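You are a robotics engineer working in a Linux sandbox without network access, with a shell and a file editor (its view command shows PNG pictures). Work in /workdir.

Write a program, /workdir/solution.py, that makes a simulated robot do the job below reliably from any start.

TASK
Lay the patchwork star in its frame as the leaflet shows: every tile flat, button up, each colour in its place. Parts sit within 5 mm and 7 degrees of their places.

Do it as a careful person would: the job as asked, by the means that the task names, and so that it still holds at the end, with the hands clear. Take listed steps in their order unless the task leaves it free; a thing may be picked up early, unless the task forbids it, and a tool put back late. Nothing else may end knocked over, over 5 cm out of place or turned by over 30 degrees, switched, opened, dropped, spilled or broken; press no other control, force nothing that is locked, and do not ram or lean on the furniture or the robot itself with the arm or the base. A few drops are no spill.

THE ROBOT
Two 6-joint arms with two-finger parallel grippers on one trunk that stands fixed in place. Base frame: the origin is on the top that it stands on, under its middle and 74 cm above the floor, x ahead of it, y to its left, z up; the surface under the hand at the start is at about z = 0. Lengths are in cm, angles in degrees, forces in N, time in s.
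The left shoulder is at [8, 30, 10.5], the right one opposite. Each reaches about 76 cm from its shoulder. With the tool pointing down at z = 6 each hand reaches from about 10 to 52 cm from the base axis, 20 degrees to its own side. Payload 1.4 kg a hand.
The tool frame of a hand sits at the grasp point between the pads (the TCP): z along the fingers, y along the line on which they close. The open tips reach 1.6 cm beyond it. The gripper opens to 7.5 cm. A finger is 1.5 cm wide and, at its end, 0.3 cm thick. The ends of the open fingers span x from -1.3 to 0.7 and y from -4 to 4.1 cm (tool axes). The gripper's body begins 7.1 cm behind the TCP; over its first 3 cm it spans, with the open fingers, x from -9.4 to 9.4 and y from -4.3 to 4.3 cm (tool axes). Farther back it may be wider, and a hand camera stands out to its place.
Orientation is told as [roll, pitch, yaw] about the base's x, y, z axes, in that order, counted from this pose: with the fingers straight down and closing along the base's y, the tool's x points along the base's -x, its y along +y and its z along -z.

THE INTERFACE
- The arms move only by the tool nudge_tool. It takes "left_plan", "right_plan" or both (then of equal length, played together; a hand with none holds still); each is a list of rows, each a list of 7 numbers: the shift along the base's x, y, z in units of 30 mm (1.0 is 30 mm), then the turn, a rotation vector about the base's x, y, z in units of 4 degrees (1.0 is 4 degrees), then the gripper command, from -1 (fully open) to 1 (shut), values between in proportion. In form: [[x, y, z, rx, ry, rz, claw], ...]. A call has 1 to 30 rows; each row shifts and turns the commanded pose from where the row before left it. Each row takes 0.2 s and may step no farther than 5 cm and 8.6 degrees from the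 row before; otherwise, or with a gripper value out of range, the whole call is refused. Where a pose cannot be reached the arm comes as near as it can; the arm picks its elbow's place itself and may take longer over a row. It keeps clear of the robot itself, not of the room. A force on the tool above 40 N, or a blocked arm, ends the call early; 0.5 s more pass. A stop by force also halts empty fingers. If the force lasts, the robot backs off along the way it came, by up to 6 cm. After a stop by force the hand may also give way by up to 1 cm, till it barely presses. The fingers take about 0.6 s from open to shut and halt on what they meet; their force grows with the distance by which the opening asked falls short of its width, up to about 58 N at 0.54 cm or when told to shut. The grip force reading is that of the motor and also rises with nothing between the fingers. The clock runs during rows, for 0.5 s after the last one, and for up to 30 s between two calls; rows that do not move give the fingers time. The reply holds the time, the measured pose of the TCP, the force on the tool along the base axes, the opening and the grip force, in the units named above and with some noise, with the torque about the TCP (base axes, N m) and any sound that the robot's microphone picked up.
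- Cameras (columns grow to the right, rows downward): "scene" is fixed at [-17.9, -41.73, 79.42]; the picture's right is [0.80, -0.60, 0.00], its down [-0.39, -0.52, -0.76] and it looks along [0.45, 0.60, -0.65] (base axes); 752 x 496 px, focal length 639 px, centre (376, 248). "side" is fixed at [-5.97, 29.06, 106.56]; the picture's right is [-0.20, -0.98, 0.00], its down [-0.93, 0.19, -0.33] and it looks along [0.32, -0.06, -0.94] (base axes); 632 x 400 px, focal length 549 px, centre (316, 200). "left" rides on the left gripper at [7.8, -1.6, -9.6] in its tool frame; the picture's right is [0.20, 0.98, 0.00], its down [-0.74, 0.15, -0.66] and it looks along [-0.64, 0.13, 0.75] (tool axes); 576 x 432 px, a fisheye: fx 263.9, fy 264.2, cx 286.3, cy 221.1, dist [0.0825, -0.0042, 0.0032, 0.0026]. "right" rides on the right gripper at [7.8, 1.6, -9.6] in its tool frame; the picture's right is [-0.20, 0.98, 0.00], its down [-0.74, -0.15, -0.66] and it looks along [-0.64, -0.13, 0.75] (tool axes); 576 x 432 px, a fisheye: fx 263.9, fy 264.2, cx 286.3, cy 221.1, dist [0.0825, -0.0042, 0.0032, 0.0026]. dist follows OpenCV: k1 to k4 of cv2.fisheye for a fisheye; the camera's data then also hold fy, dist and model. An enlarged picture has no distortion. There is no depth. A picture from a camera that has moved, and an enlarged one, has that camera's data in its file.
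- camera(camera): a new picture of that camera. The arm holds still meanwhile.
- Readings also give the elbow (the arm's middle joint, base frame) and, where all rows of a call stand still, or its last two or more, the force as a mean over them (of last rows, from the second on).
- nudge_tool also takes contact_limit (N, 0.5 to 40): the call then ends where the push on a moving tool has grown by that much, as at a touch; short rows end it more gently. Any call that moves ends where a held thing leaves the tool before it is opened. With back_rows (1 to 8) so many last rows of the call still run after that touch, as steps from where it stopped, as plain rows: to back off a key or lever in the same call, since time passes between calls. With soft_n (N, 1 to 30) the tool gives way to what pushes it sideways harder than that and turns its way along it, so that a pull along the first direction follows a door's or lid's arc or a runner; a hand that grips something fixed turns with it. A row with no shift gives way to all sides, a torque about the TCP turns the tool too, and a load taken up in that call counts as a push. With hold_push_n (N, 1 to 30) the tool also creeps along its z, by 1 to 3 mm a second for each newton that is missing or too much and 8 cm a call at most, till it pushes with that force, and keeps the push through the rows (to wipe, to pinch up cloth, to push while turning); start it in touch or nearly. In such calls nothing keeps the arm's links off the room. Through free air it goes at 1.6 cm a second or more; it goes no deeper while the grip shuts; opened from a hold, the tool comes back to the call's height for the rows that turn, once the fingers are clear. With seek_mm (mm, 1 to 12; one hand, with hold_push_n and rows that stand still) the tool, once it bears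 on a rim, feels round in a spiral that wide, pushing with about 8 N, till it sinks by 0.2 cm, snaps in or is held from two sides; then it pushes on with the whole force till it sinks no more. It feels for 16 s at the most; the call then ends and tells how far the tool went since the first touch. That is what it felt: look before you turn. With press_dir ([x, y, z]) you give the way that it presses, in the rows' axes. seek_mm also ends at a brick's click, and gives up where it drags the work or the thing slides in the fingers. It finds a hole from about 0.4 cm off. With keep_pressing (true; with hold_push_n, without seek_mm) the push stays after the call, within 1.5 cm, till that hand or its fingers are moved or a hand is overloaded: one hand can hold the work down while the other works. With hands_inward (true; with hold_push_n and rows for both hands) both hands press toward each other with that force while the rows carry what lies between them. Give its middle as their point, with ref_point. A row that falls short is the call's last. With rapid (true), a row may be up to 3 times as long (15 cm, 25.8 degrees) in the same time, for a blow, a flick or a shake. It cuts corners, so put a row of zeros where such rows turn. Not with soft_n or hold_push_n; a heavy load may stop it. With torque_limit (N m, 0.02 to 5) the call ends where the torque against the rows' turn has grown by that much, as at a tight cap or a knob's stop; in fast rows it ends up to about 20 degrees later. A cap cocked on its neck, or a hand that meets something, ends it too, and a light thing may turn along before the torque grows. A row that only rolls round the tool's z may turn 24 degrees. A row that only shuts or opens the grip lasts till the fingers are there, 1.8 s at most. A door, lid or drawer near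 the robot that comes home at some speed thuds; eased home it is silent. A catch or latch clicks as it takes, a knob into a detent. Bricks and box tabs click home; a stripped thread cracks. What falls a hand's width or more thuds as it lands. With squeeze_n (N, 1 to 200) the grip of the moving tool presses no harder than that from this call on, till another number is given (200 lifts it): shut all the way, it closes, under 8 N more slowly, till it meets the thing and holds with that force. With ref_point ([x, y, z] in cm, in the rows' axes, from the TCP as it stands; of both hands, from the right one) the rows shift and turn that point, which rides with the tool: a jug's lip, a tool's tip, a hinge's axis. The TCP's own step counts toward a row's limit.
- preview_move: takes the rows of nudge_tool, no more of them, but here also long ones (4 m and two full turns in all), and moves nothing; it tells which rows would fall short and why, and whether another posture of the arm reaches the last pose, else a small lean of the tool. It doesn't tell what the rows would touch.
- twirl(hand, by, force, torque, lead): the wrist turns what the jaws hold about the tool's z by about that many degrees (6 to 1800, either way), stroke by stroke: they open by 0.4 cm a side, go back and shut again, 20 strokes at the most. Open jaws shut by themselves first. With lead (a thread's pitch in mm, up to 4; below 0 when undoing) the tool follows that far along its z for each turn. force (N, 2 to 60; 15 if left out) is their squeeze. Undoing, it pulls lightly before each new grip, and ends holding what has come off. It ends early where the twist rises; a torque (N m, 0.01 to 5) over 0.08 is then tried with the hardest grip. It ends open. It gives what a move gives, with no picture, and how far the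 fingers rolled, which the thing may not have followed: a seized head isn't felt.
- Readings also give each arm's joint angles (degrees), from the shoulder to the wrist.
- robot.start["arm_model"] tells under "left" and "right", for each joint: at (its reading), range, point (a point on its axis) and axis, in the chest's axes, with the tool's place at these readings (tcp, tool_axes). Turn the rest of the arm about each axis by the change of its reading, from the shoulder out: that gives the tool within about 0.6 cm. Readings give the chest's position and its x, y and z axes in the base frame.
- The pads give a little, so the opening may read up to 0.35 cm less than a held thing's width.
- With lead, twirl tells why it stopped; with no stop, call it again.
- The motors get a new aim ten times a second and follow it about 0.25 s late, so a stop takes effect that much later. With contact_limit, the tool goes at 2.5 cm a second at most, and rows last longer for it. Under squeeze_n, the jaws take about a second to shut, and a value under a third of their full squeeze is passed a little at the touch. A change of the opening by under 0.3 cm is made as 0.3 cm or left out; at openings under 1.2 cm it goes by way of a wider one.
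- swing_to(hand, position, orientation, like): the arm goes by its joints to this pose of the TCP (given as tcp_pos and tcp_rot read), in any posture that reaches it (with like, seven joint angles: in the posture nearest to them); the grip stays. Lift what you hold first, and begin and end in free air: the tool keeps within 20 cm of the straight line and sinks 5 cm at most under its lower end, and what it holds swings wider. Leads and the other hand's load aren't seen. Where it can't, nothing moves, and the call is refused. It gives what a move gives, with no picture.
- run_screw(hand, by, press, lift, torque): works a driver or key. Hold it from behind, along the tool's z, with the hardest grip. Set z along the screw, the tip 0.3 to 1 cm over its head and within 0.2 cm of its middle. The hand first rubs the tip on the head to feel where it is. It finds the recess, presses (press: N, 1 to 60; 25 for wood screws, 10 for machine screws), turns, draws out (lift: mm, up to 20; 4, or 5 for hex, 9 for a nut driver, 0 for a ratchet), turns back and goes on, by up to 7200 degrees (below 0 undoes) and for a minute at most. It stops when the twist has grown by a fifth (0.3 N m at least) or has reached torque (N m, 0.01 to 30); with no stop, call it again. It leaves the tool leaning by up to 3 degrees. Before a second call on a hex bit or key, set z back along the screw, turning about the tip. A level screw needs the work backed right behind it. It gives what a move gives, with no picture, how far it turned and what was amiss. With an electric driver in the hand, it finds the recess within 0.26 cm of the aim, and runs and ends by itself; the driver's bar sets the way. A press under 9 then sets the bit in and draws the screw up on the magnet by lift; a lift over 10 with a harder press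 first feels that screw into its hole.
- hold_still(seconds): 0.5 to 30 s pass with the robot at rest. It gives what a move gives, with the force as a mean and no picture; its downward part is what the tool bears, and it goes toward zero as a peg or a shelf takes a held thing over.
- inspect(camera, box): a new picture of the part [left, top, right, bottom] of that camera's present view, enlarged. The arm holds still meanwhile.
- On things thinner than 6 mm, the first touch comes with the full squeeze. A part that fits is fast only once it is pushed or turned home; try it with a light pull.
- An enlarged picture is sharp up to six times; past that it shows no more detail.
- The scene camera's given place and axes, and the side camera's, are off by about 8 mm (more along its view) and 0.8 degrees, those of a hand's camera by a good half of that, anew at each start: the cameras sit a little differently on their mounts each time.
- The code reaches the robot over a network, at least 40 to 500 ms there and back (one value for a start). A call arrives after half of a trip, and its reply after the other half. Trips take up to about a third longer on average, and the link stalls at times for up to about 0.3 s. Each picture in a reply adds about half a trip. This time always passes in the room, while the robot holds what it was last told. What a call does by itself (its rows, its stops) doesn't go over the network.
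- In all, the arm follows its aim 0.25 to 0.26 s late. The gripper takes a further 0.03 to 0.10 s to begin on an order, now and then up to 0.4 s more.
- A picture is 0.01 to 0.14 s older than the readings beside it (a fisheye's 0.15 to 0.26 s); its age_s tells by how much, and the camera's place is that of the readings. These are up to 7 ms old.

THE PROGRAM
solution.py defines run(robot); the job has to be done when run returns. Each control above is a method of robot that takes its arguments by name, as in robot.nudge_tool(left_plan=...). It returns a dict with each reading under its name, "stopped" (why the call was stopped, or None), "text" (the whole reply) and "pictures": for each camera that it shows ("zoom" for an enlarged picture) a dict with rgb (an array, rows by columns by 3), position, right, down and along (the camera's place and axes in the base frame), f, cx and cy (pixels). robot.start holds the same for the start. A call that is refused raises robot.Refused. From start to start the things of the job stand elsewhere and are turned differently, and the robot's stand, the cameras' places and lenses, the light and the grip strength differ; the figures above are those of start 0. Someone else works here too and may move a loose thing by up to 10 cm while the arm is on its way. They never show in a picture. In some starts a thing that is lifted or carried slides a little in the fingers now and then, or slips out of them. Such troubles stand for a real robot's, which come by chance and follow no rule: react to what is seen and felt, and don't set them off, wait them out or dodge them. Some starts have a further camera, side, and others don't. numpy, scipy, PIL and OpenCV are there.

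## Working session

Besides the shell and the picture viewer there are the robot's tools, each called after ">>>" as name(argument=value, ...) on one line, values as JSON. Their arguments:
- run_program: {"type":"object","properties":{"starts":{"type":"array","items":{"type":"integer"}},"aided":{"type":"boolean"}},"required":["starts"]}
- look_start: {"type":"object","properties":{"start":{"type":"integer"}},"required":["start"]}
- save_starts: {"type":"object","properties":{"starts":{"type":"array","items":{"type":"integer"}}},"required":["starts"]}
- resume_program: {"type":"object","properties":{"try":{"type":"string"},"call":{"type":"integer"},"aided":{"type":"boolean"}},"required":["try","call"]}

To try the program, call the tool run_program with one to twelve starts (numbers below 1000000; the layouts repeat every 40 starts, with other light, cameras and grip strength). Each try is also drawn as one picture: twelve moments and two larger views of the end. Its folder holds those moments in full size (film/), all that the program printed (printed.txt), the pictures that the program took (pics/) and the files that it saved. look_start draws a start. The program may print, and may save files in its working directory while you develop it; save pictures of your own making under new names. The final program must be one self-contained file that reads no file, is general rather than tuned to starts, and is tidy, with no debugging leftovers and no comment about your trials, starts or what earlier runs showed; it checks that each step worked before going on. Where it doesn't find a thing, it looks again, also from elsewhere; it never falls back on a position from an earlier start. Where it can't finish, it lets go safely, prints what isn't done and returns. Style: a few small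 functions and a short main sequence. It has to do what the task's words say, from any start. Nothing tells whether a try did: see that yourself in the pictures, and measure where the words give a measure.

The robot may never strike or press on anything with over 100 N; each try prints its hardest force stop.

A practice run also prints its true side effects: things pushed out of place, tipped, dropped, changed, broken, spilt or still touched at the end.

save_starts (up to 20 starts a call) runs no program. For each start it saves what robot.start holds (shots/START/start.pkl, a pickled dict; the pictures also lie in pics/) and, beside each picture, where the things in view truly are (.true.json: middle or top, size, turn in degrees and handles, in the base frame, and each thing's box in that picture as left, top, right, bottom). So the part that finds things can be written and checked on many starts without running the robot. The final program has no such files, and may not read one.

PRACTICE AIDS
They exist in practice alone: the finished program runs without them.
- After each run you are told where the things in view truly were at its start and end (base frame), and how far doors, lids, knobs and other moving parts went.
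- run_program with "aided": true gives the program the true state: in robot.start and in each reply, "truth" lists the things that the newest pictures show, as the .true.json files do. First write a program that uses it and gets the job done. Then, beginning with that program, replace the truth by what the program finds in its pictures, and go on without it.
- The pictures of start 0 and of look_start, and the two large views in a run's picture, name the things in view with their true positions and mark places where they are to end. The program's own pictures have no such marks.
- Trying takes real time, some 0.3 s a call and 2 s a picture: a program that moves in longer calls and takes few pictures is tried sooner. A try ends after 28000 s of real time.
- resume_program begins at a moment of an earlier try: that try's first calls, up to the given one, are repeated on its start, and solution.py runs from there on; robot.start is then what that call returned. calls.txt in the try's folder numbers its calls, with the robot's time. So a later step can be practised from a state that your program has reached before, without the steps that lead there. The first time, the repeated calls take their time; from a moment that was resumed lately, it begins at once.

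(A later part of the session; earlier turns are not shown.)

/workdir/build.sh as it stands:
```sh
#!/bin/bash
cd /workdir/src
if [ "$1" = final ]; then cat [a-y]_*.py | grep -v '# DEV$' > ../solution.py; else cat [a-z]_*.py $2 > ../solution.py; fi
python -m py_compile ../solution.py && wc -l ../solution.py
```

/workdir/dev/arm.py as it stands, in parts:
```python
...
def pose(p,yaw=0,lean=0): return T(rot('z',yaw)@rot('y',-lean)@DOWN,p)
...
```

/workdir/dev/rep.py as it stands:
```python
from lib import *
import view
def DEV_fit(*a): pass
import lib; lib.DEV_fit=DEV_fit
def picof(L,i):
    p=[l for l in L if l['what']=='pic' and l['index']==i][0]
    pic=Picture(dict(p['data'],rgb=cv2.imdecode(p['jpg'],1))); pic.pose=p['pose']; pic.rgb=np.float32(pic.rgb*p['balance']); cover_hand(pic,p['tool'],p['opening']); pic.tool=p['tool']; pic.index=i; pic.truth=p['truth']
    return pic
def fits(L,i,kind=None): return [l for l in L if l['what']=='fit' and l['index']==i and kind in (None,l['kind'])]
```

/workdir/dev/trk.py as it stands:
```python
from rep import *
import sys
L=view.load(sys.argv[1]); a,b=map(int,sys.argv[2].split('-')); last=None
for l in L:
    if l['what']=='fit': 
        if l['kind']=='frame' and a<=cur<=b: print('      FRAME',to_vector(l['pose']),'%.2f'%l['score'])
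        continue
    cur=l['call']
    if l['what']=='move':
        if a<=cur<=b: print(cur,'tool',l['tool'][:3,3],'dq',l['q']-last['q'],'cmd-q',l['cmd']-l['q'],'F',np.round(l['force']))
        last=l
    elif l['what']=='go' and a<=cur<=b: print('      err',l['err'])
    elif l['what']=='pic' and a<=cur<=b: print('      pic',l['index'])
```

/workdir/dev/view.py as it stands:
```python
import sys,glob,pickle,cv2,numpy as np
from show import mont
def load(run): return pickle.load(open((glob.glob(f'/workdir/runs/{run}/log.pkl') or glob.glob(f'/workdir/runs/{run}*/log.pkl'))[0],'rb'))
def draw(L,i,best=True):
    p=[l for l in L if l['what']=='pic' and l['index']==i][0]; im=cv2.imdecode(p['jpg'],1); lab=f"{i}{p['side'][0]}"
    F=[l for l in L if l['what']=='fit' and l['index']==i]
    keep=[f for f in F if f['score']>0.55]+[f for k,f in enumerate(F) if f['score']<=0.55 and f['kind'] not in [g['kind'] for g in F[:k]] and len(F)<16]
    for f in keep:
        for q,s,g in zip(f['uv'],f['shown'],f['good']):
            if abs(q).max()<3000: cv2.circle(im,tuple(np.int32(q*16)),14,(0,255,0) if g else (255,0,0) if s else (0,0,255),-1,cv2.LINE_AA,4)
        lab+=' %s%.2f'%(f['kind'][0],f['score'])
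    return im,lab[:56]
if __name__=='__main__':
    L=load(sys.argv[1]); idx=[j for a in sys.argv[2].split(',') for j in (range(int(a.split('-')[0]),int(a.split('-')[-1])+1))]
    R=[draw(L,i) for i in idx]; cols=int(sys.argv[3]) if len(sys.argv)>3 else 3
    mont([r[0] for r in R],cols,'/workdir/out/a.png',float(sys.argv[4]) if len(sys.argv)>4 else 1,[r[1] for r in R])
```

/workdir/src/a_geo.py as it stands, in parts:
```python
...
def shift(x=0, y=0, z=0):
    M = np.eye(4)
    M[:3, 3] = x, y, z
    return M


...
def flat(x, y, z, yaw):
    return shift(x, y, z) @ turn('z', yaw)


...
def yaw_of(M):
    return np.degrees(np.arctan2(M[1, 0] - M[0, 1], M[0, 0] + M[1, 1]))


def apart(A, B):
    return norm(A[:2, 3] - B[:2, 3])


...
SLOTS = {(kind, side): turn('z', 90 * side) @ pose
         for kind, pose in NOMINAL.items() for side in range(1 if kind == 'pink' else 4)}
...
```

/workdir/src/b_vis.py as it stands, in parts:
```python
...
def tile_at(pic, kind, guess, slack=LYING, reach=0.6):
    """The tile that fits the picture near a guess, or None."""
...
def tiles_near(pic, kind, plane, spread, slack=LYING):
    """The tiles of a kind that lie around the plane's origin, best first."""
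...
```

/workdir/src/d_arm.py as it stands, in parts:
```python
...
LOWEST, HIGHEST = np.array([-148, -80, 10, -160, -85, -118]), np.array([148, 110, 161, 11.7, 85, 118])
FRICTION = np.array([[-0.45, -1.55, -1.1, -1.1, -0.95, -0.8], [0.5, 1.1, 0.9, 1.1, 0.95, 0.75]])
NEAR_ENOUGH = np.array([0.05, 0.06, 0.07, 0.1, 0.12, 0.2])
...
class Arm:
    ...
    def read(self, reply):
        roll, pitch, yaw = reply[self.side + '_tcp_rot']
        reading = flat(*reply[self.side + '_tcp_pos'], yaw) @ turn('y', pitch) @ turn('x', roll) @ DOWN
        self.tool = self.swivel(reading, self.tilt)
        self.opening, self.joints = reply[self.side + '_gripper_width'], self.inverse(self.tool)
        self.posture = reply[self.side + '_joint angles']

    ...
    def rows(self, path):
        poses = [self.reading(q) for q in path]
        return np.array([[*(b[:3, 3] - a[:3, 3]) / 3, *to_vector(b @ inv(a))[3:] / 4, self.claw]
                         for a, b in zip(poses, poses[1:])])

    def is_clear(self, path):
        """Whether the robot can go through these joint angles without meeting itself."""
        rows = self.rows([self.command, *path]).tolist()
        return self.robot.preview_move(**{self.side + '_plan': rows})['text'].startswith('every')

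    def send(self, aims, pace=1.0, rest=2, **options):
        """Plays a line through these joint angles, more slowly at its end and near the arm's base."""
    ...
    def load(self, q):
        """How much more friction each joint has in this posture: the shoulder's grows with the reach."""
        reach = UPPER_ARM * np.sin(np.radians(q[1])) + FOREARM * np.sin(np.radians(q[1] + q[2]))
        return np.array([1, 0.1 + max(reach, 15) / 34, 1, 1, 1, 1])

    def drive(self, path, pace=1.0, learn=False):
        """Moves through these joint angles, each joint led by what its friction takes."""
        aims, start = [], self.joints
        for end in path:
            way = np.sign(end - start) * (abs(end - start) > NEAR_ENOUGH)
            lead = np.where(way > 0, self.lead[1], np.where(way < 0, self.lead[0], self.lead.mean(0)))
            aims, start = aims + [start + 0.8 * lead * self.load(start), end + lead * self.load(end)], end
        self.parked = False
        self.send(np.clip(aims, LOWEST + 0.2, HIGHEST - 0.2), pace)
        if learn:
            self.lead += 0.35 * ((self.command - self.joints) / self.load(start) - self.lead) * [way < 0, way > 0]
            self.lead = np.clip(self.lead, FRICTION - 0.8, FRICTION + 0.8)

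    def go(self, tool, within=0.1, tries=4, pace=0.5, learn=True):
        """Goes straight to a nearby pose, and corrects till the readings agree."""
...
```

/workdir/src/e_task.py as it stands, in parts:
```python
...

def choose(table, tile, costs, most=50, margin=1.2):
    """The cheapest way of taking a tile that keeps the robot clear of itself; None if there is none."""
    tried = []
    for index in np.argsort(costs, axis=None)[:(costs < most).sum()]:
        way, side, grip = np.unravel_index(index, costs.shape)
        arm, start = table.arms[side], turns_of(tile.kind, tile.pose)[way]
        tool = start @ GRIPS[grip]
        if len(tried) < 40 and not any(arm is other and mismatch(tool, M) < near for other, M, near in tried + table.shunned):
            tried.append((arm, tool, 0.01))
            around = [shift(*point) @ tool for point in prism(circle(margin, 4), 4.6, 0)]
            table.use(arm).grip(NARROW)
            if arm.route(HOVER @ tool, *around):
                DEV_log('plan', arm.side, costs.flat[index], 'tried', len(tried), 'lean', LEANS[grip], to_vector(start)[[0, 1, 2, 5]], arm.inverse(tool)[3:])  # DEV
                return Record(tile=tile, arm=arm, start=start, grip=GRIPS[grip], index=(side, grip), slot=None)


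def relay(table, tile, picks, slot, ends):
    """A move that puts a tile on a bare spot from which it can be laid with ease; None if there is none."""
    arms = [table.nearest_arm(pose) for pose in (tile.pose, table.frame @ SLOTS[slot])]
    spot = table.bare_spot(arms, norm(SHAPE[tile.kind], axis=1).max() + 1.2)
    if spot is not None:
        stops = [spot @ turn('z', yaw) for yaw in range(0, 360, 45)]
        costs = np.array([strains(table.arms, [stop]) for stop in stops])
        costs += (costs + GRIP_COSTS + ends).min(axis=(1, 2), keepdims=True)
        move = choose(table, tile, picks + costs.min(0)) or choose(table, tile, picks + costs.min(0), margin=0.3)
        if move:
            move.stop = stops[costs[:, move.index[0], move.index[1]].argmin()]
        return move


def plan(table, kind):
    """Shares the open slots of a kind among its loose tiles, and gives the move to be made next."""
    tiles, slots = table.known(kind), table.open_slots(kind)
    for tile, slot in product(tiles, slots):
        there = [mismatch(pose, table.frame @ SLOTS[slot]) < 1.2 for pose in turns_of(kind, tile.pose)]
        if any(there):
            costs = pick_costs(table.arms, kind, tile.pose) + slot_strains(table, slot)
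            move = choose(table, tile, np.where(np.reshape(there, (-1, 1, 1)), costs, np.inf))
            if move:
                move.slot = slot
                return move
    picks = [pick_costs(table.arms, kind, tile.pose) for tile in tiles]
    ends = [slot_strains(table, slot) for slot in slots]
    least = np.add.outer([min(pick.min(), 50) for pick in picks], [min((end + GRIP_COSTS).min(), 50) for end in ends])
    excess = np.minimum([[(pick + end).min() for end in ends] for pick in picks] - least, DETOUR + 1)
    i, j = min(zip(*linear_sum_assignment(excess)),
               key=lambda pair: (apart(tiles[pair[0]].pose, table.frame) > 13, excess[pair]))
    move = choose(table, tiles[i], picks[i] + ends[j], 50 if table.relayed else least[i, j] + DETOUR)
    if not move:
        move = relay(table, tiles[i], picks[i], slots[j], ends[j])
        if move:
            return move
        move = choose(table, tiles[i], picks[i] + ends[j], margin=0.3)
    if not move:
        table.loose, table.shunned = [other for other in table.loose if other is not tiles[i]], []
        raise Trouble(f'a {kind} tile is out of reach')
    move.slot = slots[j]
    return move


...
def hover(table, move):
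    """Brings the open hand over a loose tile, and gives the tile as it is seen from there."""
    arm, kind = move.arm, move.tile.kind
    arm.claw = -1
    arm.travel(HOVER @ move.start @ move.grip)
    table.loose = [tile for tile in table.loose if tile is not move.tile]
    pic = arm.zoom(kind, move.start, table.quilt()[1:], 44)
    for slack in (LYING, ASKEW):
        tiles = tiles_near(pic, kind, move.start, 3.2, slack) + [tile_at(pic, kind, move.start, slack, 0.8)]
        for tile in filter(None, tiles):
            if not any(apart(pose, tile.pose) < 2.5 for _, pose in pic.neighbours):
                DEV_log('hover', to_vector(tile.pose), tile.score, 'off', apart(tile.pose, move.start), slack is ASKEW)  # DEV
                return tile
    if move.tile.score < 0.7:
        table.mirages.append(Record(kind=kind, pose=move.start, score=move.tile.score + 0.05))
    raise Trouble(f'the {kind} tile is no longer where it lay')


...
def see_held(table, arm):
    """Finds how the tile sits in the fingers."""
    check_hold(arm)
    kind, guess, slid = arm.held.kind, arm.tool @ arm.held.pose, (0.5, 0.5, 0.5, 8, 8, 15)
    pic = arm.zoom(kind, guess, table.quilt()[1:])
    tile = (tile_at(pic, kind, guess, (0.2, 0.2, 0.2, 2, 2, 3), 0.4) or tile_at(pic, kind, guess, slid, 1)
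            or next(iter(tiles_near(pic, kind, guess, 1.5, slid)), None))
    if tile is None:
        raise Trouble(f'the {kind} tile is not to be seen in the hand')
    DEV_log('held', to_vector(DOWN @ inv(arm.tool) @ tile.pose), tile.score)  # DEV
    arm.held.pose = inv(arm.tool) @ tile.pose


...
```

View /workdir/out/a.png

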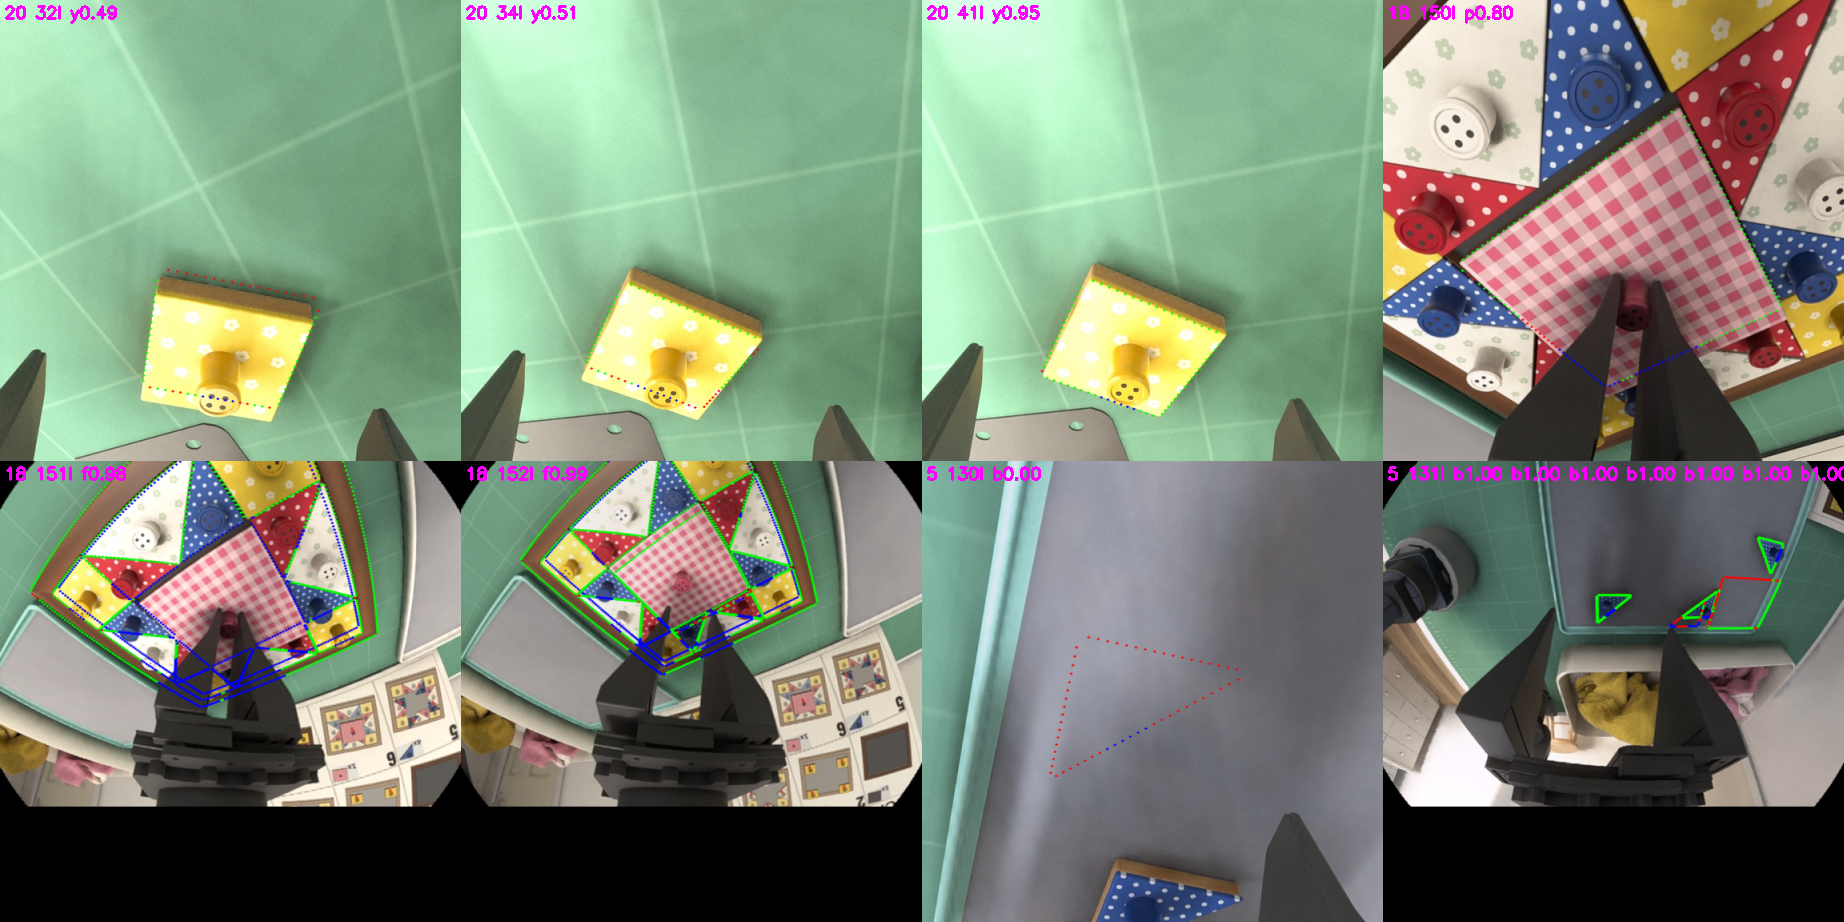

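```bash
cd /workdir/dev && cat > held.py <<'E'
from rep import *
import sys
def DEV_log(*a): pass
def kind_of(M): return min(SLOTS,key=lambda s:apart(SLOTS[s],M))[0]
out=[]
for run in sys.argv[2:]:
    L=view.load(run+'/'); P={l['index']:l for l in L if l['what']=='pic'}; seen=set(); nb=[]
    for l in L:
        if l['what']!='fit': continue
        if l['kind']=='frame':
            if l['score']>.8: nb=[(kind_of(M),l['pose']@M) for M in l['riders']]
            continue
        i=l['index']; p=P[i]
        if i in seen or p['opening']>2 or p['data'].get('model')=='fisheye': continue
        seen.add(i); pic=picof(L,i); pic.neighbours=nb; k=l['kind']
        a=tile_at(pic,k,l['guess'],(0.2,0.2,0.2,2,2,3),0.4); b=tile_at(pic,k,l['guess'],(0.5,0.5,0.5,8,8,15),1); c=tile_at(pic,k,l['guess'],(0.3,0.3,0.3,5,5,5),.7)
        T=[t for t in p['truth'] if t['name'].startswith(k) and norm(np.array(t['centre'][:2])-l['guess'][:2,3])<3.3]
        out.append((run,i,k,[(t.score,np.degrees(np.arccos(t.pose[2,2])),t.pose) if t else (0,99,np.eye(4)) for t in (a,b,c)],T[0]['tilt'] if T else None))
pickle.dump(out,open(sys.argv[1],'wb'))
E
(OMP_NUM_THREADS=1 timeout 550 python held.py /tmp/h1.pkl 019_start{5,10,12,13,14,16} 016_start{51,19} & OMP_NUM_THREADS=1 timeout 550 python held.py /tmp/h2.pkl 019_start{17,18,20,24,25,63} 016_start{26,74} & wait); python - <<'E'
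import pickle,numpy as np
D=pickle.load(open('/tmp/h1.pkl','rb'))+pickle.load(open('/tmp/h2.pkl','rb'))
print(len(D))
for j in range(3):
    e=[abs(d[3][j][1]-d[4]) for d in D if d[4] is not None and d[3][j][0]>0]; print(j,len(e),np.percentile(e,[50,90,97,99,100]).round(1))
for d in D:
    a,b,c=d[3]
    if max(b[0],c[0])>a[0]+.04 or (d[4] is not None and abs(a[1]-d[4])>2.5): print(d[0][4:],d[1],d[2],*['%.2f %4.1f |'%x[:2] for x in d[3]],d[4])
E
```

```text
698
0 597 [0.5 1.2 2.2 3.9 5.3]
1 594 [ 0.5  1.6  5.4 10.8 26.4]
2 597 [ 0.5  1.3  3.   4.8 13.4]
start5 158 pink 0.70  1.3 | 0.70  1.3 | 0.70  1.3 | 5
start10 10 yellow 0.63  1.6 | 0.68  1.9 | 0.68  1.8 | None
start10 78 white 0.72  0.2 | 0.61  0.2 | 0.78  1.7 | 1
start12 80 white 0.77  0.1 | 0.77  0.3 | 0.77  0.3 | 3
start12 116 red 0.58  0.8 | 0.60  0.8 | 0.63  0.9 | 0
start12 161 blue 0.64  0.8 | 0.64  2.8 | 0.64  1.8 | 4
start12 169 pink 0.58  5.2 | 0.66  1.9 | 0.69  1.9 | 5
start13 57 white 0.76  2.6 | 0.76  3.4 | 0.76  3.3 | 0
start14 18 yellow 0.74  2.9 | 0.60 10.6 | 0.74  2.8 | 0
start16 84 red 0.63  0.4 | 0.69  2.7 | 0.63  0.5 | 1
start16 156 pink 0.58  7.6 | 0.58  7.6 | 0.58  7.6 | 5
start51 42 yellow 0.74  2.9 | 0.74  3.0 | 0.74  3.0 | 0
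start51 165 pink 0.59  5.2 | 0.72  3.8 | 0.72  3.8 | 5
start51 170 pink 0.63  4.9 | 0.74  3.8 | 0.74  3.8 | 5
start19 168 pink 0.63  5.2 | 0.73  4.3 | 0.73  4.3 | 5
start19 179 pink 0.62  9.9 | 0.68  3.9 | 0.68  3.9 | 5
start19 182 pink 0.55  1.6 | 0.68  5.5 | 0.68  5.5 | 6
start17 56 white 0.58  1.3 | 0.66  2.0 | 0.66  1.9 | 3
start17 59 white 0.70  5.5 | 0.70  7.8 | 0.68  7.1 | 1
start17 61 white 0.70  5.4 | 0.71  7.9 | 0.70  5.8 | 1
start18 147 pink 0.61 10.0 | 0.63  1.7 | 0.61 10.2 | 5
start18 150 pink 0.62  0.7 | 0.70  5.9 | 0.70  5.9 | 6
start26 184 pink 0.47  5.2 | 0.54 10.6 | 0.54 10.6 | 5
start74 80 white 0.69  3.1 | 0.71  5.3 | 0.69  4.7 | 0
start74 82 white 0.71  3.9 | 0.71  5.3 | 0.71  4.8 | 0
```

```bash
cd /workdir/dev && for a in "019_start18 186-192" "019_start63 229-234" "016_start51 240-245" "016_start62 178-185"; do echo $a; timeout 60 python trk.py $a | grep -v "pic\|FRAME" | cut -c1-150; done; grep -h "plan" ../runs/016_start51/log.txt | awk -F'[][ ]' '$2>230 && $2<244' | cut -c1-150;  grep -h "plan" ../runs/016_start62/log.txt | awk -F'[][ ]' '$2>150 && $2<184' | cut -c1-150
```

```text
019_start18 186-192
189 tool [19.26 45.33  8.65] dq [101.39 -32.79  39.46  -7.56   2.14  40.5 ] cmd-q [ 12.85 -16.72  16.25   1.32  -1.04   0.7 ] F [5. 5. 2.]
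190 tool [12.79 40.6   8.07] dq [ 12.91 -17.37  14.6    3.37  -0.17   0.97] cmd-q [-0.06  0.65  1.65 -2.06 -0.87 -0.28] F [-0.  0.  4.]
019_start63 229-234
231 tool [17.44 44.27  8.75] dq [94.9   5.63  5.55 31.82 -6.9  36.86] cmd-q [ 5.33 -9.93 16.22 -3.76  2.25 -4.44] F [3. 6. 1.]
232 tool [13.73 38.95  8.38] dq [  5.02 -11.63  14.39  -0.68   1.9   -3.88] cmd-q [ 0.31  1.7   1.83 -3.08  0.35 -0.56] F [ 1. -0.  4.]
016_start51 240-245
242 tool [20.62 29.92  8.94] dq [ 66.9  -39.58  52.43   0.72  -8.14  71.87] cmd-q [ 5.07 -8.4  10.47 -0.97  1.27 -5.19] F [6. 0. 2.]
243 tool [17.37 29.78  8.82] dq [ 3.49 -7.09  5.74  1.68  0.82 -3.49] cmd-q [ 1.59 -1.3   4.73 -2.65  0.45 -1.7 ] F [5. 1. 2.]
016_start62 178-185
182 tool [ 16.88 -30.19   8.59] dq [-71.7  -42.9   72.72   5.35   8.58 -32.8 ] cmd-q [-1.26 -0.36  4.45 -2.57 -0.81  1.21] F [ 6. -2.  0.]
183 tool [ 16.37 -30.08   8.56] dq [-0.19 -1.04  1.04  0.04 -0.37  0.26] cmd-q [-1.07  0.68  3.41 -2.6  -0.45  0.96] F [ 6. -1.  1.]
[240 p68 t351] plan left 3.68 tried 1 lean -15 [ 16.23  29.81   0.42 103.45] [-11.91  -9.05  30.45]
[180 p48 t319] plan right 3.60 tried 2 lean -30 [ 15.25 -29.79   0.33  66.11] [ -7.82  11.23 -20.94]
```

```bash
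cd /workdir/runs && for a in 019_start18 019_start63 016_start51 016_start62; do echo $a; grep "plan\|TROUBLE" $a/log.txt | grep -B1 -A1 "held up" | cut -c1-140; done; grep -c "held up" 01[3-9]_*/log.txt | grep -v ":0"
```

```text
019_start18
[187 p50 t333] plan left 0.94 tried 1 lean 0 [ 12.97  40.9    0.33 114.61] [-17.72  -1.64  30.84]
[192 p50 t344] TROUBLE the left arm was held up (None)
[207 p51 t359] plan left 1.92 tried 6 lean 0 [ 12.97  40.9    0.33 114.61] [-16.39  -2.43 -51.47]
019_start63
[229 p56 t334] plan left 3.29 tried 10 lean -30 [ 13.57  38.89   0.25 -96.02] [ -9.29 -12.78  19.55]
[234 p56 t350] TROUBLE the left arm was held up (None)
[285 p57 t366] plan left 3.45 tried 14 lean -15 [ 13.57  38.89   0.25 -96.02] [-14.72  10.03 -40.41]
016_start51
[240 p68 t351] plan left 3.68 tried 1 lean -15 [ 16.23  29.81   0.42 103.45] [-11.91  -9.05  30.45]
[245 p68 t360] TROUBLE the left arm was held up (None)
[258 p69 t375] plan left 4.02 tried 4 lean -15 [ 16.6   29.48   0.21 103.46] [-12.58  -7.49  23.74]
016_start62
[127 p36 t231] plan right 3.59 tried 2 lean -30 [ 15.25 -29.79   0.33  66.11] [ -7.76  11.17 -21.04]
[131 p36 t244] TROUBLE the right arm was held up (stopped in row 27 (right hand): the arm was blocked (arm near the robot's body); the comma
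[136 p37 t262] plan right 0.77 tried 1 lean 8 [ 45.84 -41.81   0.51 -92.13] [-15.8   -0.82 -14.6 ]
[180 p48 t319] plan right 3.60 tried 2 lean -30 [ 15.25 -29.79   0.33  66.11] [ -7.82  11.23 -20.94]
[185 p48 t334] TROUBLE the right arm was held up (None)
[212 p49 t352] plan right 4.60 tried 8 lean -30 [  15.25  -29.79    0.33 -113.89] [-6.    5.65 -8.9 ]
013_start11/log.txt:1
013_start2/log.txt:1
013_start22/log.txt:20
013_start35/log.txt:1
013_start40/log.txt:13
013_start7/log.txt:6
013_start9/log.txt:1
016_start51/log.txt:1
016_start62/log.txt:2
016_start74/log.txt:1
019_start12/log.txt:1
019_start18/log.txt:1
019_start63/log.txt:1
```

```bash
cd /workdir/src && cp -r ../src ../src_bak6 && python - <<'E'
s=open('d_arm.py').read()
def rep(a,b):
    global s
    assert s.count(a)==1,(a,s.count(a)); s=s.replace(a,b)
a=s.index("    def drive("); b=s.index("    def go(")
s=s[:a]+'''    def aims(self, path):
        """Commands for the start and the end of each leg of a path: each joint is led by what its friction takes."""
        aims = []
        for start, end in zip([self.joints, *path], path):
            lead = np.select([end - start < -NEAR_ENOUGH, end - start > NEAR_ENOUGH], self.lead, self.lead.mean(0))
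            aims += [start + 0.8 * lead * self.load(start), end + lead * self.load(end)]
        return np.clip(aims, LOWEST + 0.2, HIGHEST - 0.2)

    def drive(self, path, pace=1.0, learn=False):
        """Moves through these joint angles, and may learn each joint's friction from how far it trails."""
        way, self.parked = path[-1] - self.joints, False
        self.send(self.aims(path), pace)
        if learn:
            trail = (self.command - self.joints) / self.load(path[-1])
            self.lead += 0.35 * (trail - self.lead) * [way < -NEAR_ENOUGH, way > NEAR_ENOUGH]
            self.lead = np.clip(self.lead, FRICTION - 0.8, FRICTION + 0.8)

'''+s[b:]
rep("rows = self.rows([self.command, *path]).tolist()","rows = self.rows([self.command, *self.aims(path)[1::2]]).tolist()")
open('d_arm.py','w').write(s)
s=open('e_task.py').read()
rep("most=50, margin=1.2","most=50, margin=0.8")
rep("choose(table, tile, picks + costs.min(0), margin=0.3)","choose(table, tile, picks + costs.min(0), margin=0.1)")
rep("picks[i] + ends[j], margin=0.3)","picks[i] + ends[j], margin=0.1)")
rep("tiles_near(pic, kind, move.start, 3.2, slack)","tiles_near(pic, kind, move.start, 4.5, slack)")
rep("""    tile = (tile_at(pic, kind, guess, (0.2, 0.2, 0.2, 2, 2, 3), 0.4) or tile_at(pic, kind, guess, slid, 1)
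            or next(iter(tiles_near(pic, kind, guess, 1.5, slid)), None))
""","""    tile, other = tile_at(pic, kind, guess, (0.2, 0.2, 0.2, 2, 2, 3), 0.4), tile_at(pic, kind, guess, slid, 1)
    if tile is None or other and other.score > tile.score + 0.05:
        tile = other or next(iter(tiles_near(pic, kind, guess, 1.5, slid)), None)
""")
open('e_task.py','w').write(s)
E
cd /workdir && ./build.sh dev && cd dev && timeout 500 python mock.py 23 | tail -4
cat > /workdir/dev/verdict.py <<'E'
"""Checks the 'truly, at the end' line (pasted or from the aided log) against the slots."""
from lib import *
import view
MID=dict(yellow=(0,0),white=(0,-0.385),red=(.91,.91),blue=(.91,.91),pink=(0,0))
def judge(T):
    F=[t for t in T if t[0]=='patchwork'][0]; F=flat(*F[1][:2],0,F[2]); worst=[0,0,0]
    for k,c,yaw in T:
        if k=='patchwork': continue
        d,S=min(((norm((F@S@shift(*MID[k]))[:2,3]-c[:2]),F@S) for s,S in SLOTS.items() if s[0]==k),key=lambda x:x[0])
        y=90; e=abs((yaw-yaw_of(S)+y/2)%y-y/2); worst=np.maximum(worst,[d,e,abs(c[2]-2.4)])
    return worst
if __name__=='__main__':
  for f in sorted(glob.glob(f'/workdir/runs/{sys.argv[1]}_start*/log.pkl')):
    run=f.split('/')[-2]; L=view.load(run+'/'); P=[l for l in L if l['what']=='pic' and l['truth']][-1]
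    T=[(t['name'].split()[0],np.array(t['centre']),t['yaw']) for t in P['truth']]; print(run,len(T),judge(T),max(t.get('tilt',0) for t in P['truth']))
E
timeout 200 python verdict.py 019
```

```text
1233 ../solution.py
The star is laid.
real 73 cpu 87 sim 869.700000000031 {'preview_move': (89, 0), 'nudge_tool': (298, 4), 'camera': (81, 6), 'inspect': (106, 8)} from 08:10:26
verdict [0.17 2.38]
019_start10 16 [0.17 1.   0.  ] 0
019_start12 16 [0.26 2.   0.  ] 0
019_start13 16 [0.16 1.   0.  ] 0
019_start14 16 [0.24 1.   0.  ] 0
019_start16 16 [0.21 1.   0.  ] 0
019_start17 16 [0.22 0.   0.  ] 0
019_start18 16 [0.2 1.  0. ] 0
019_start20 16 [0.22 1.   0.  ] 0
019_start24 16 [0.25 1.   0.  ] 0
019_start25 16 [0.19 1.   0.  ] 0
019_start5 16 [0.22 1.   0.  ] 0
019_start63 16 [0.22 1.   0.  ] 0
```

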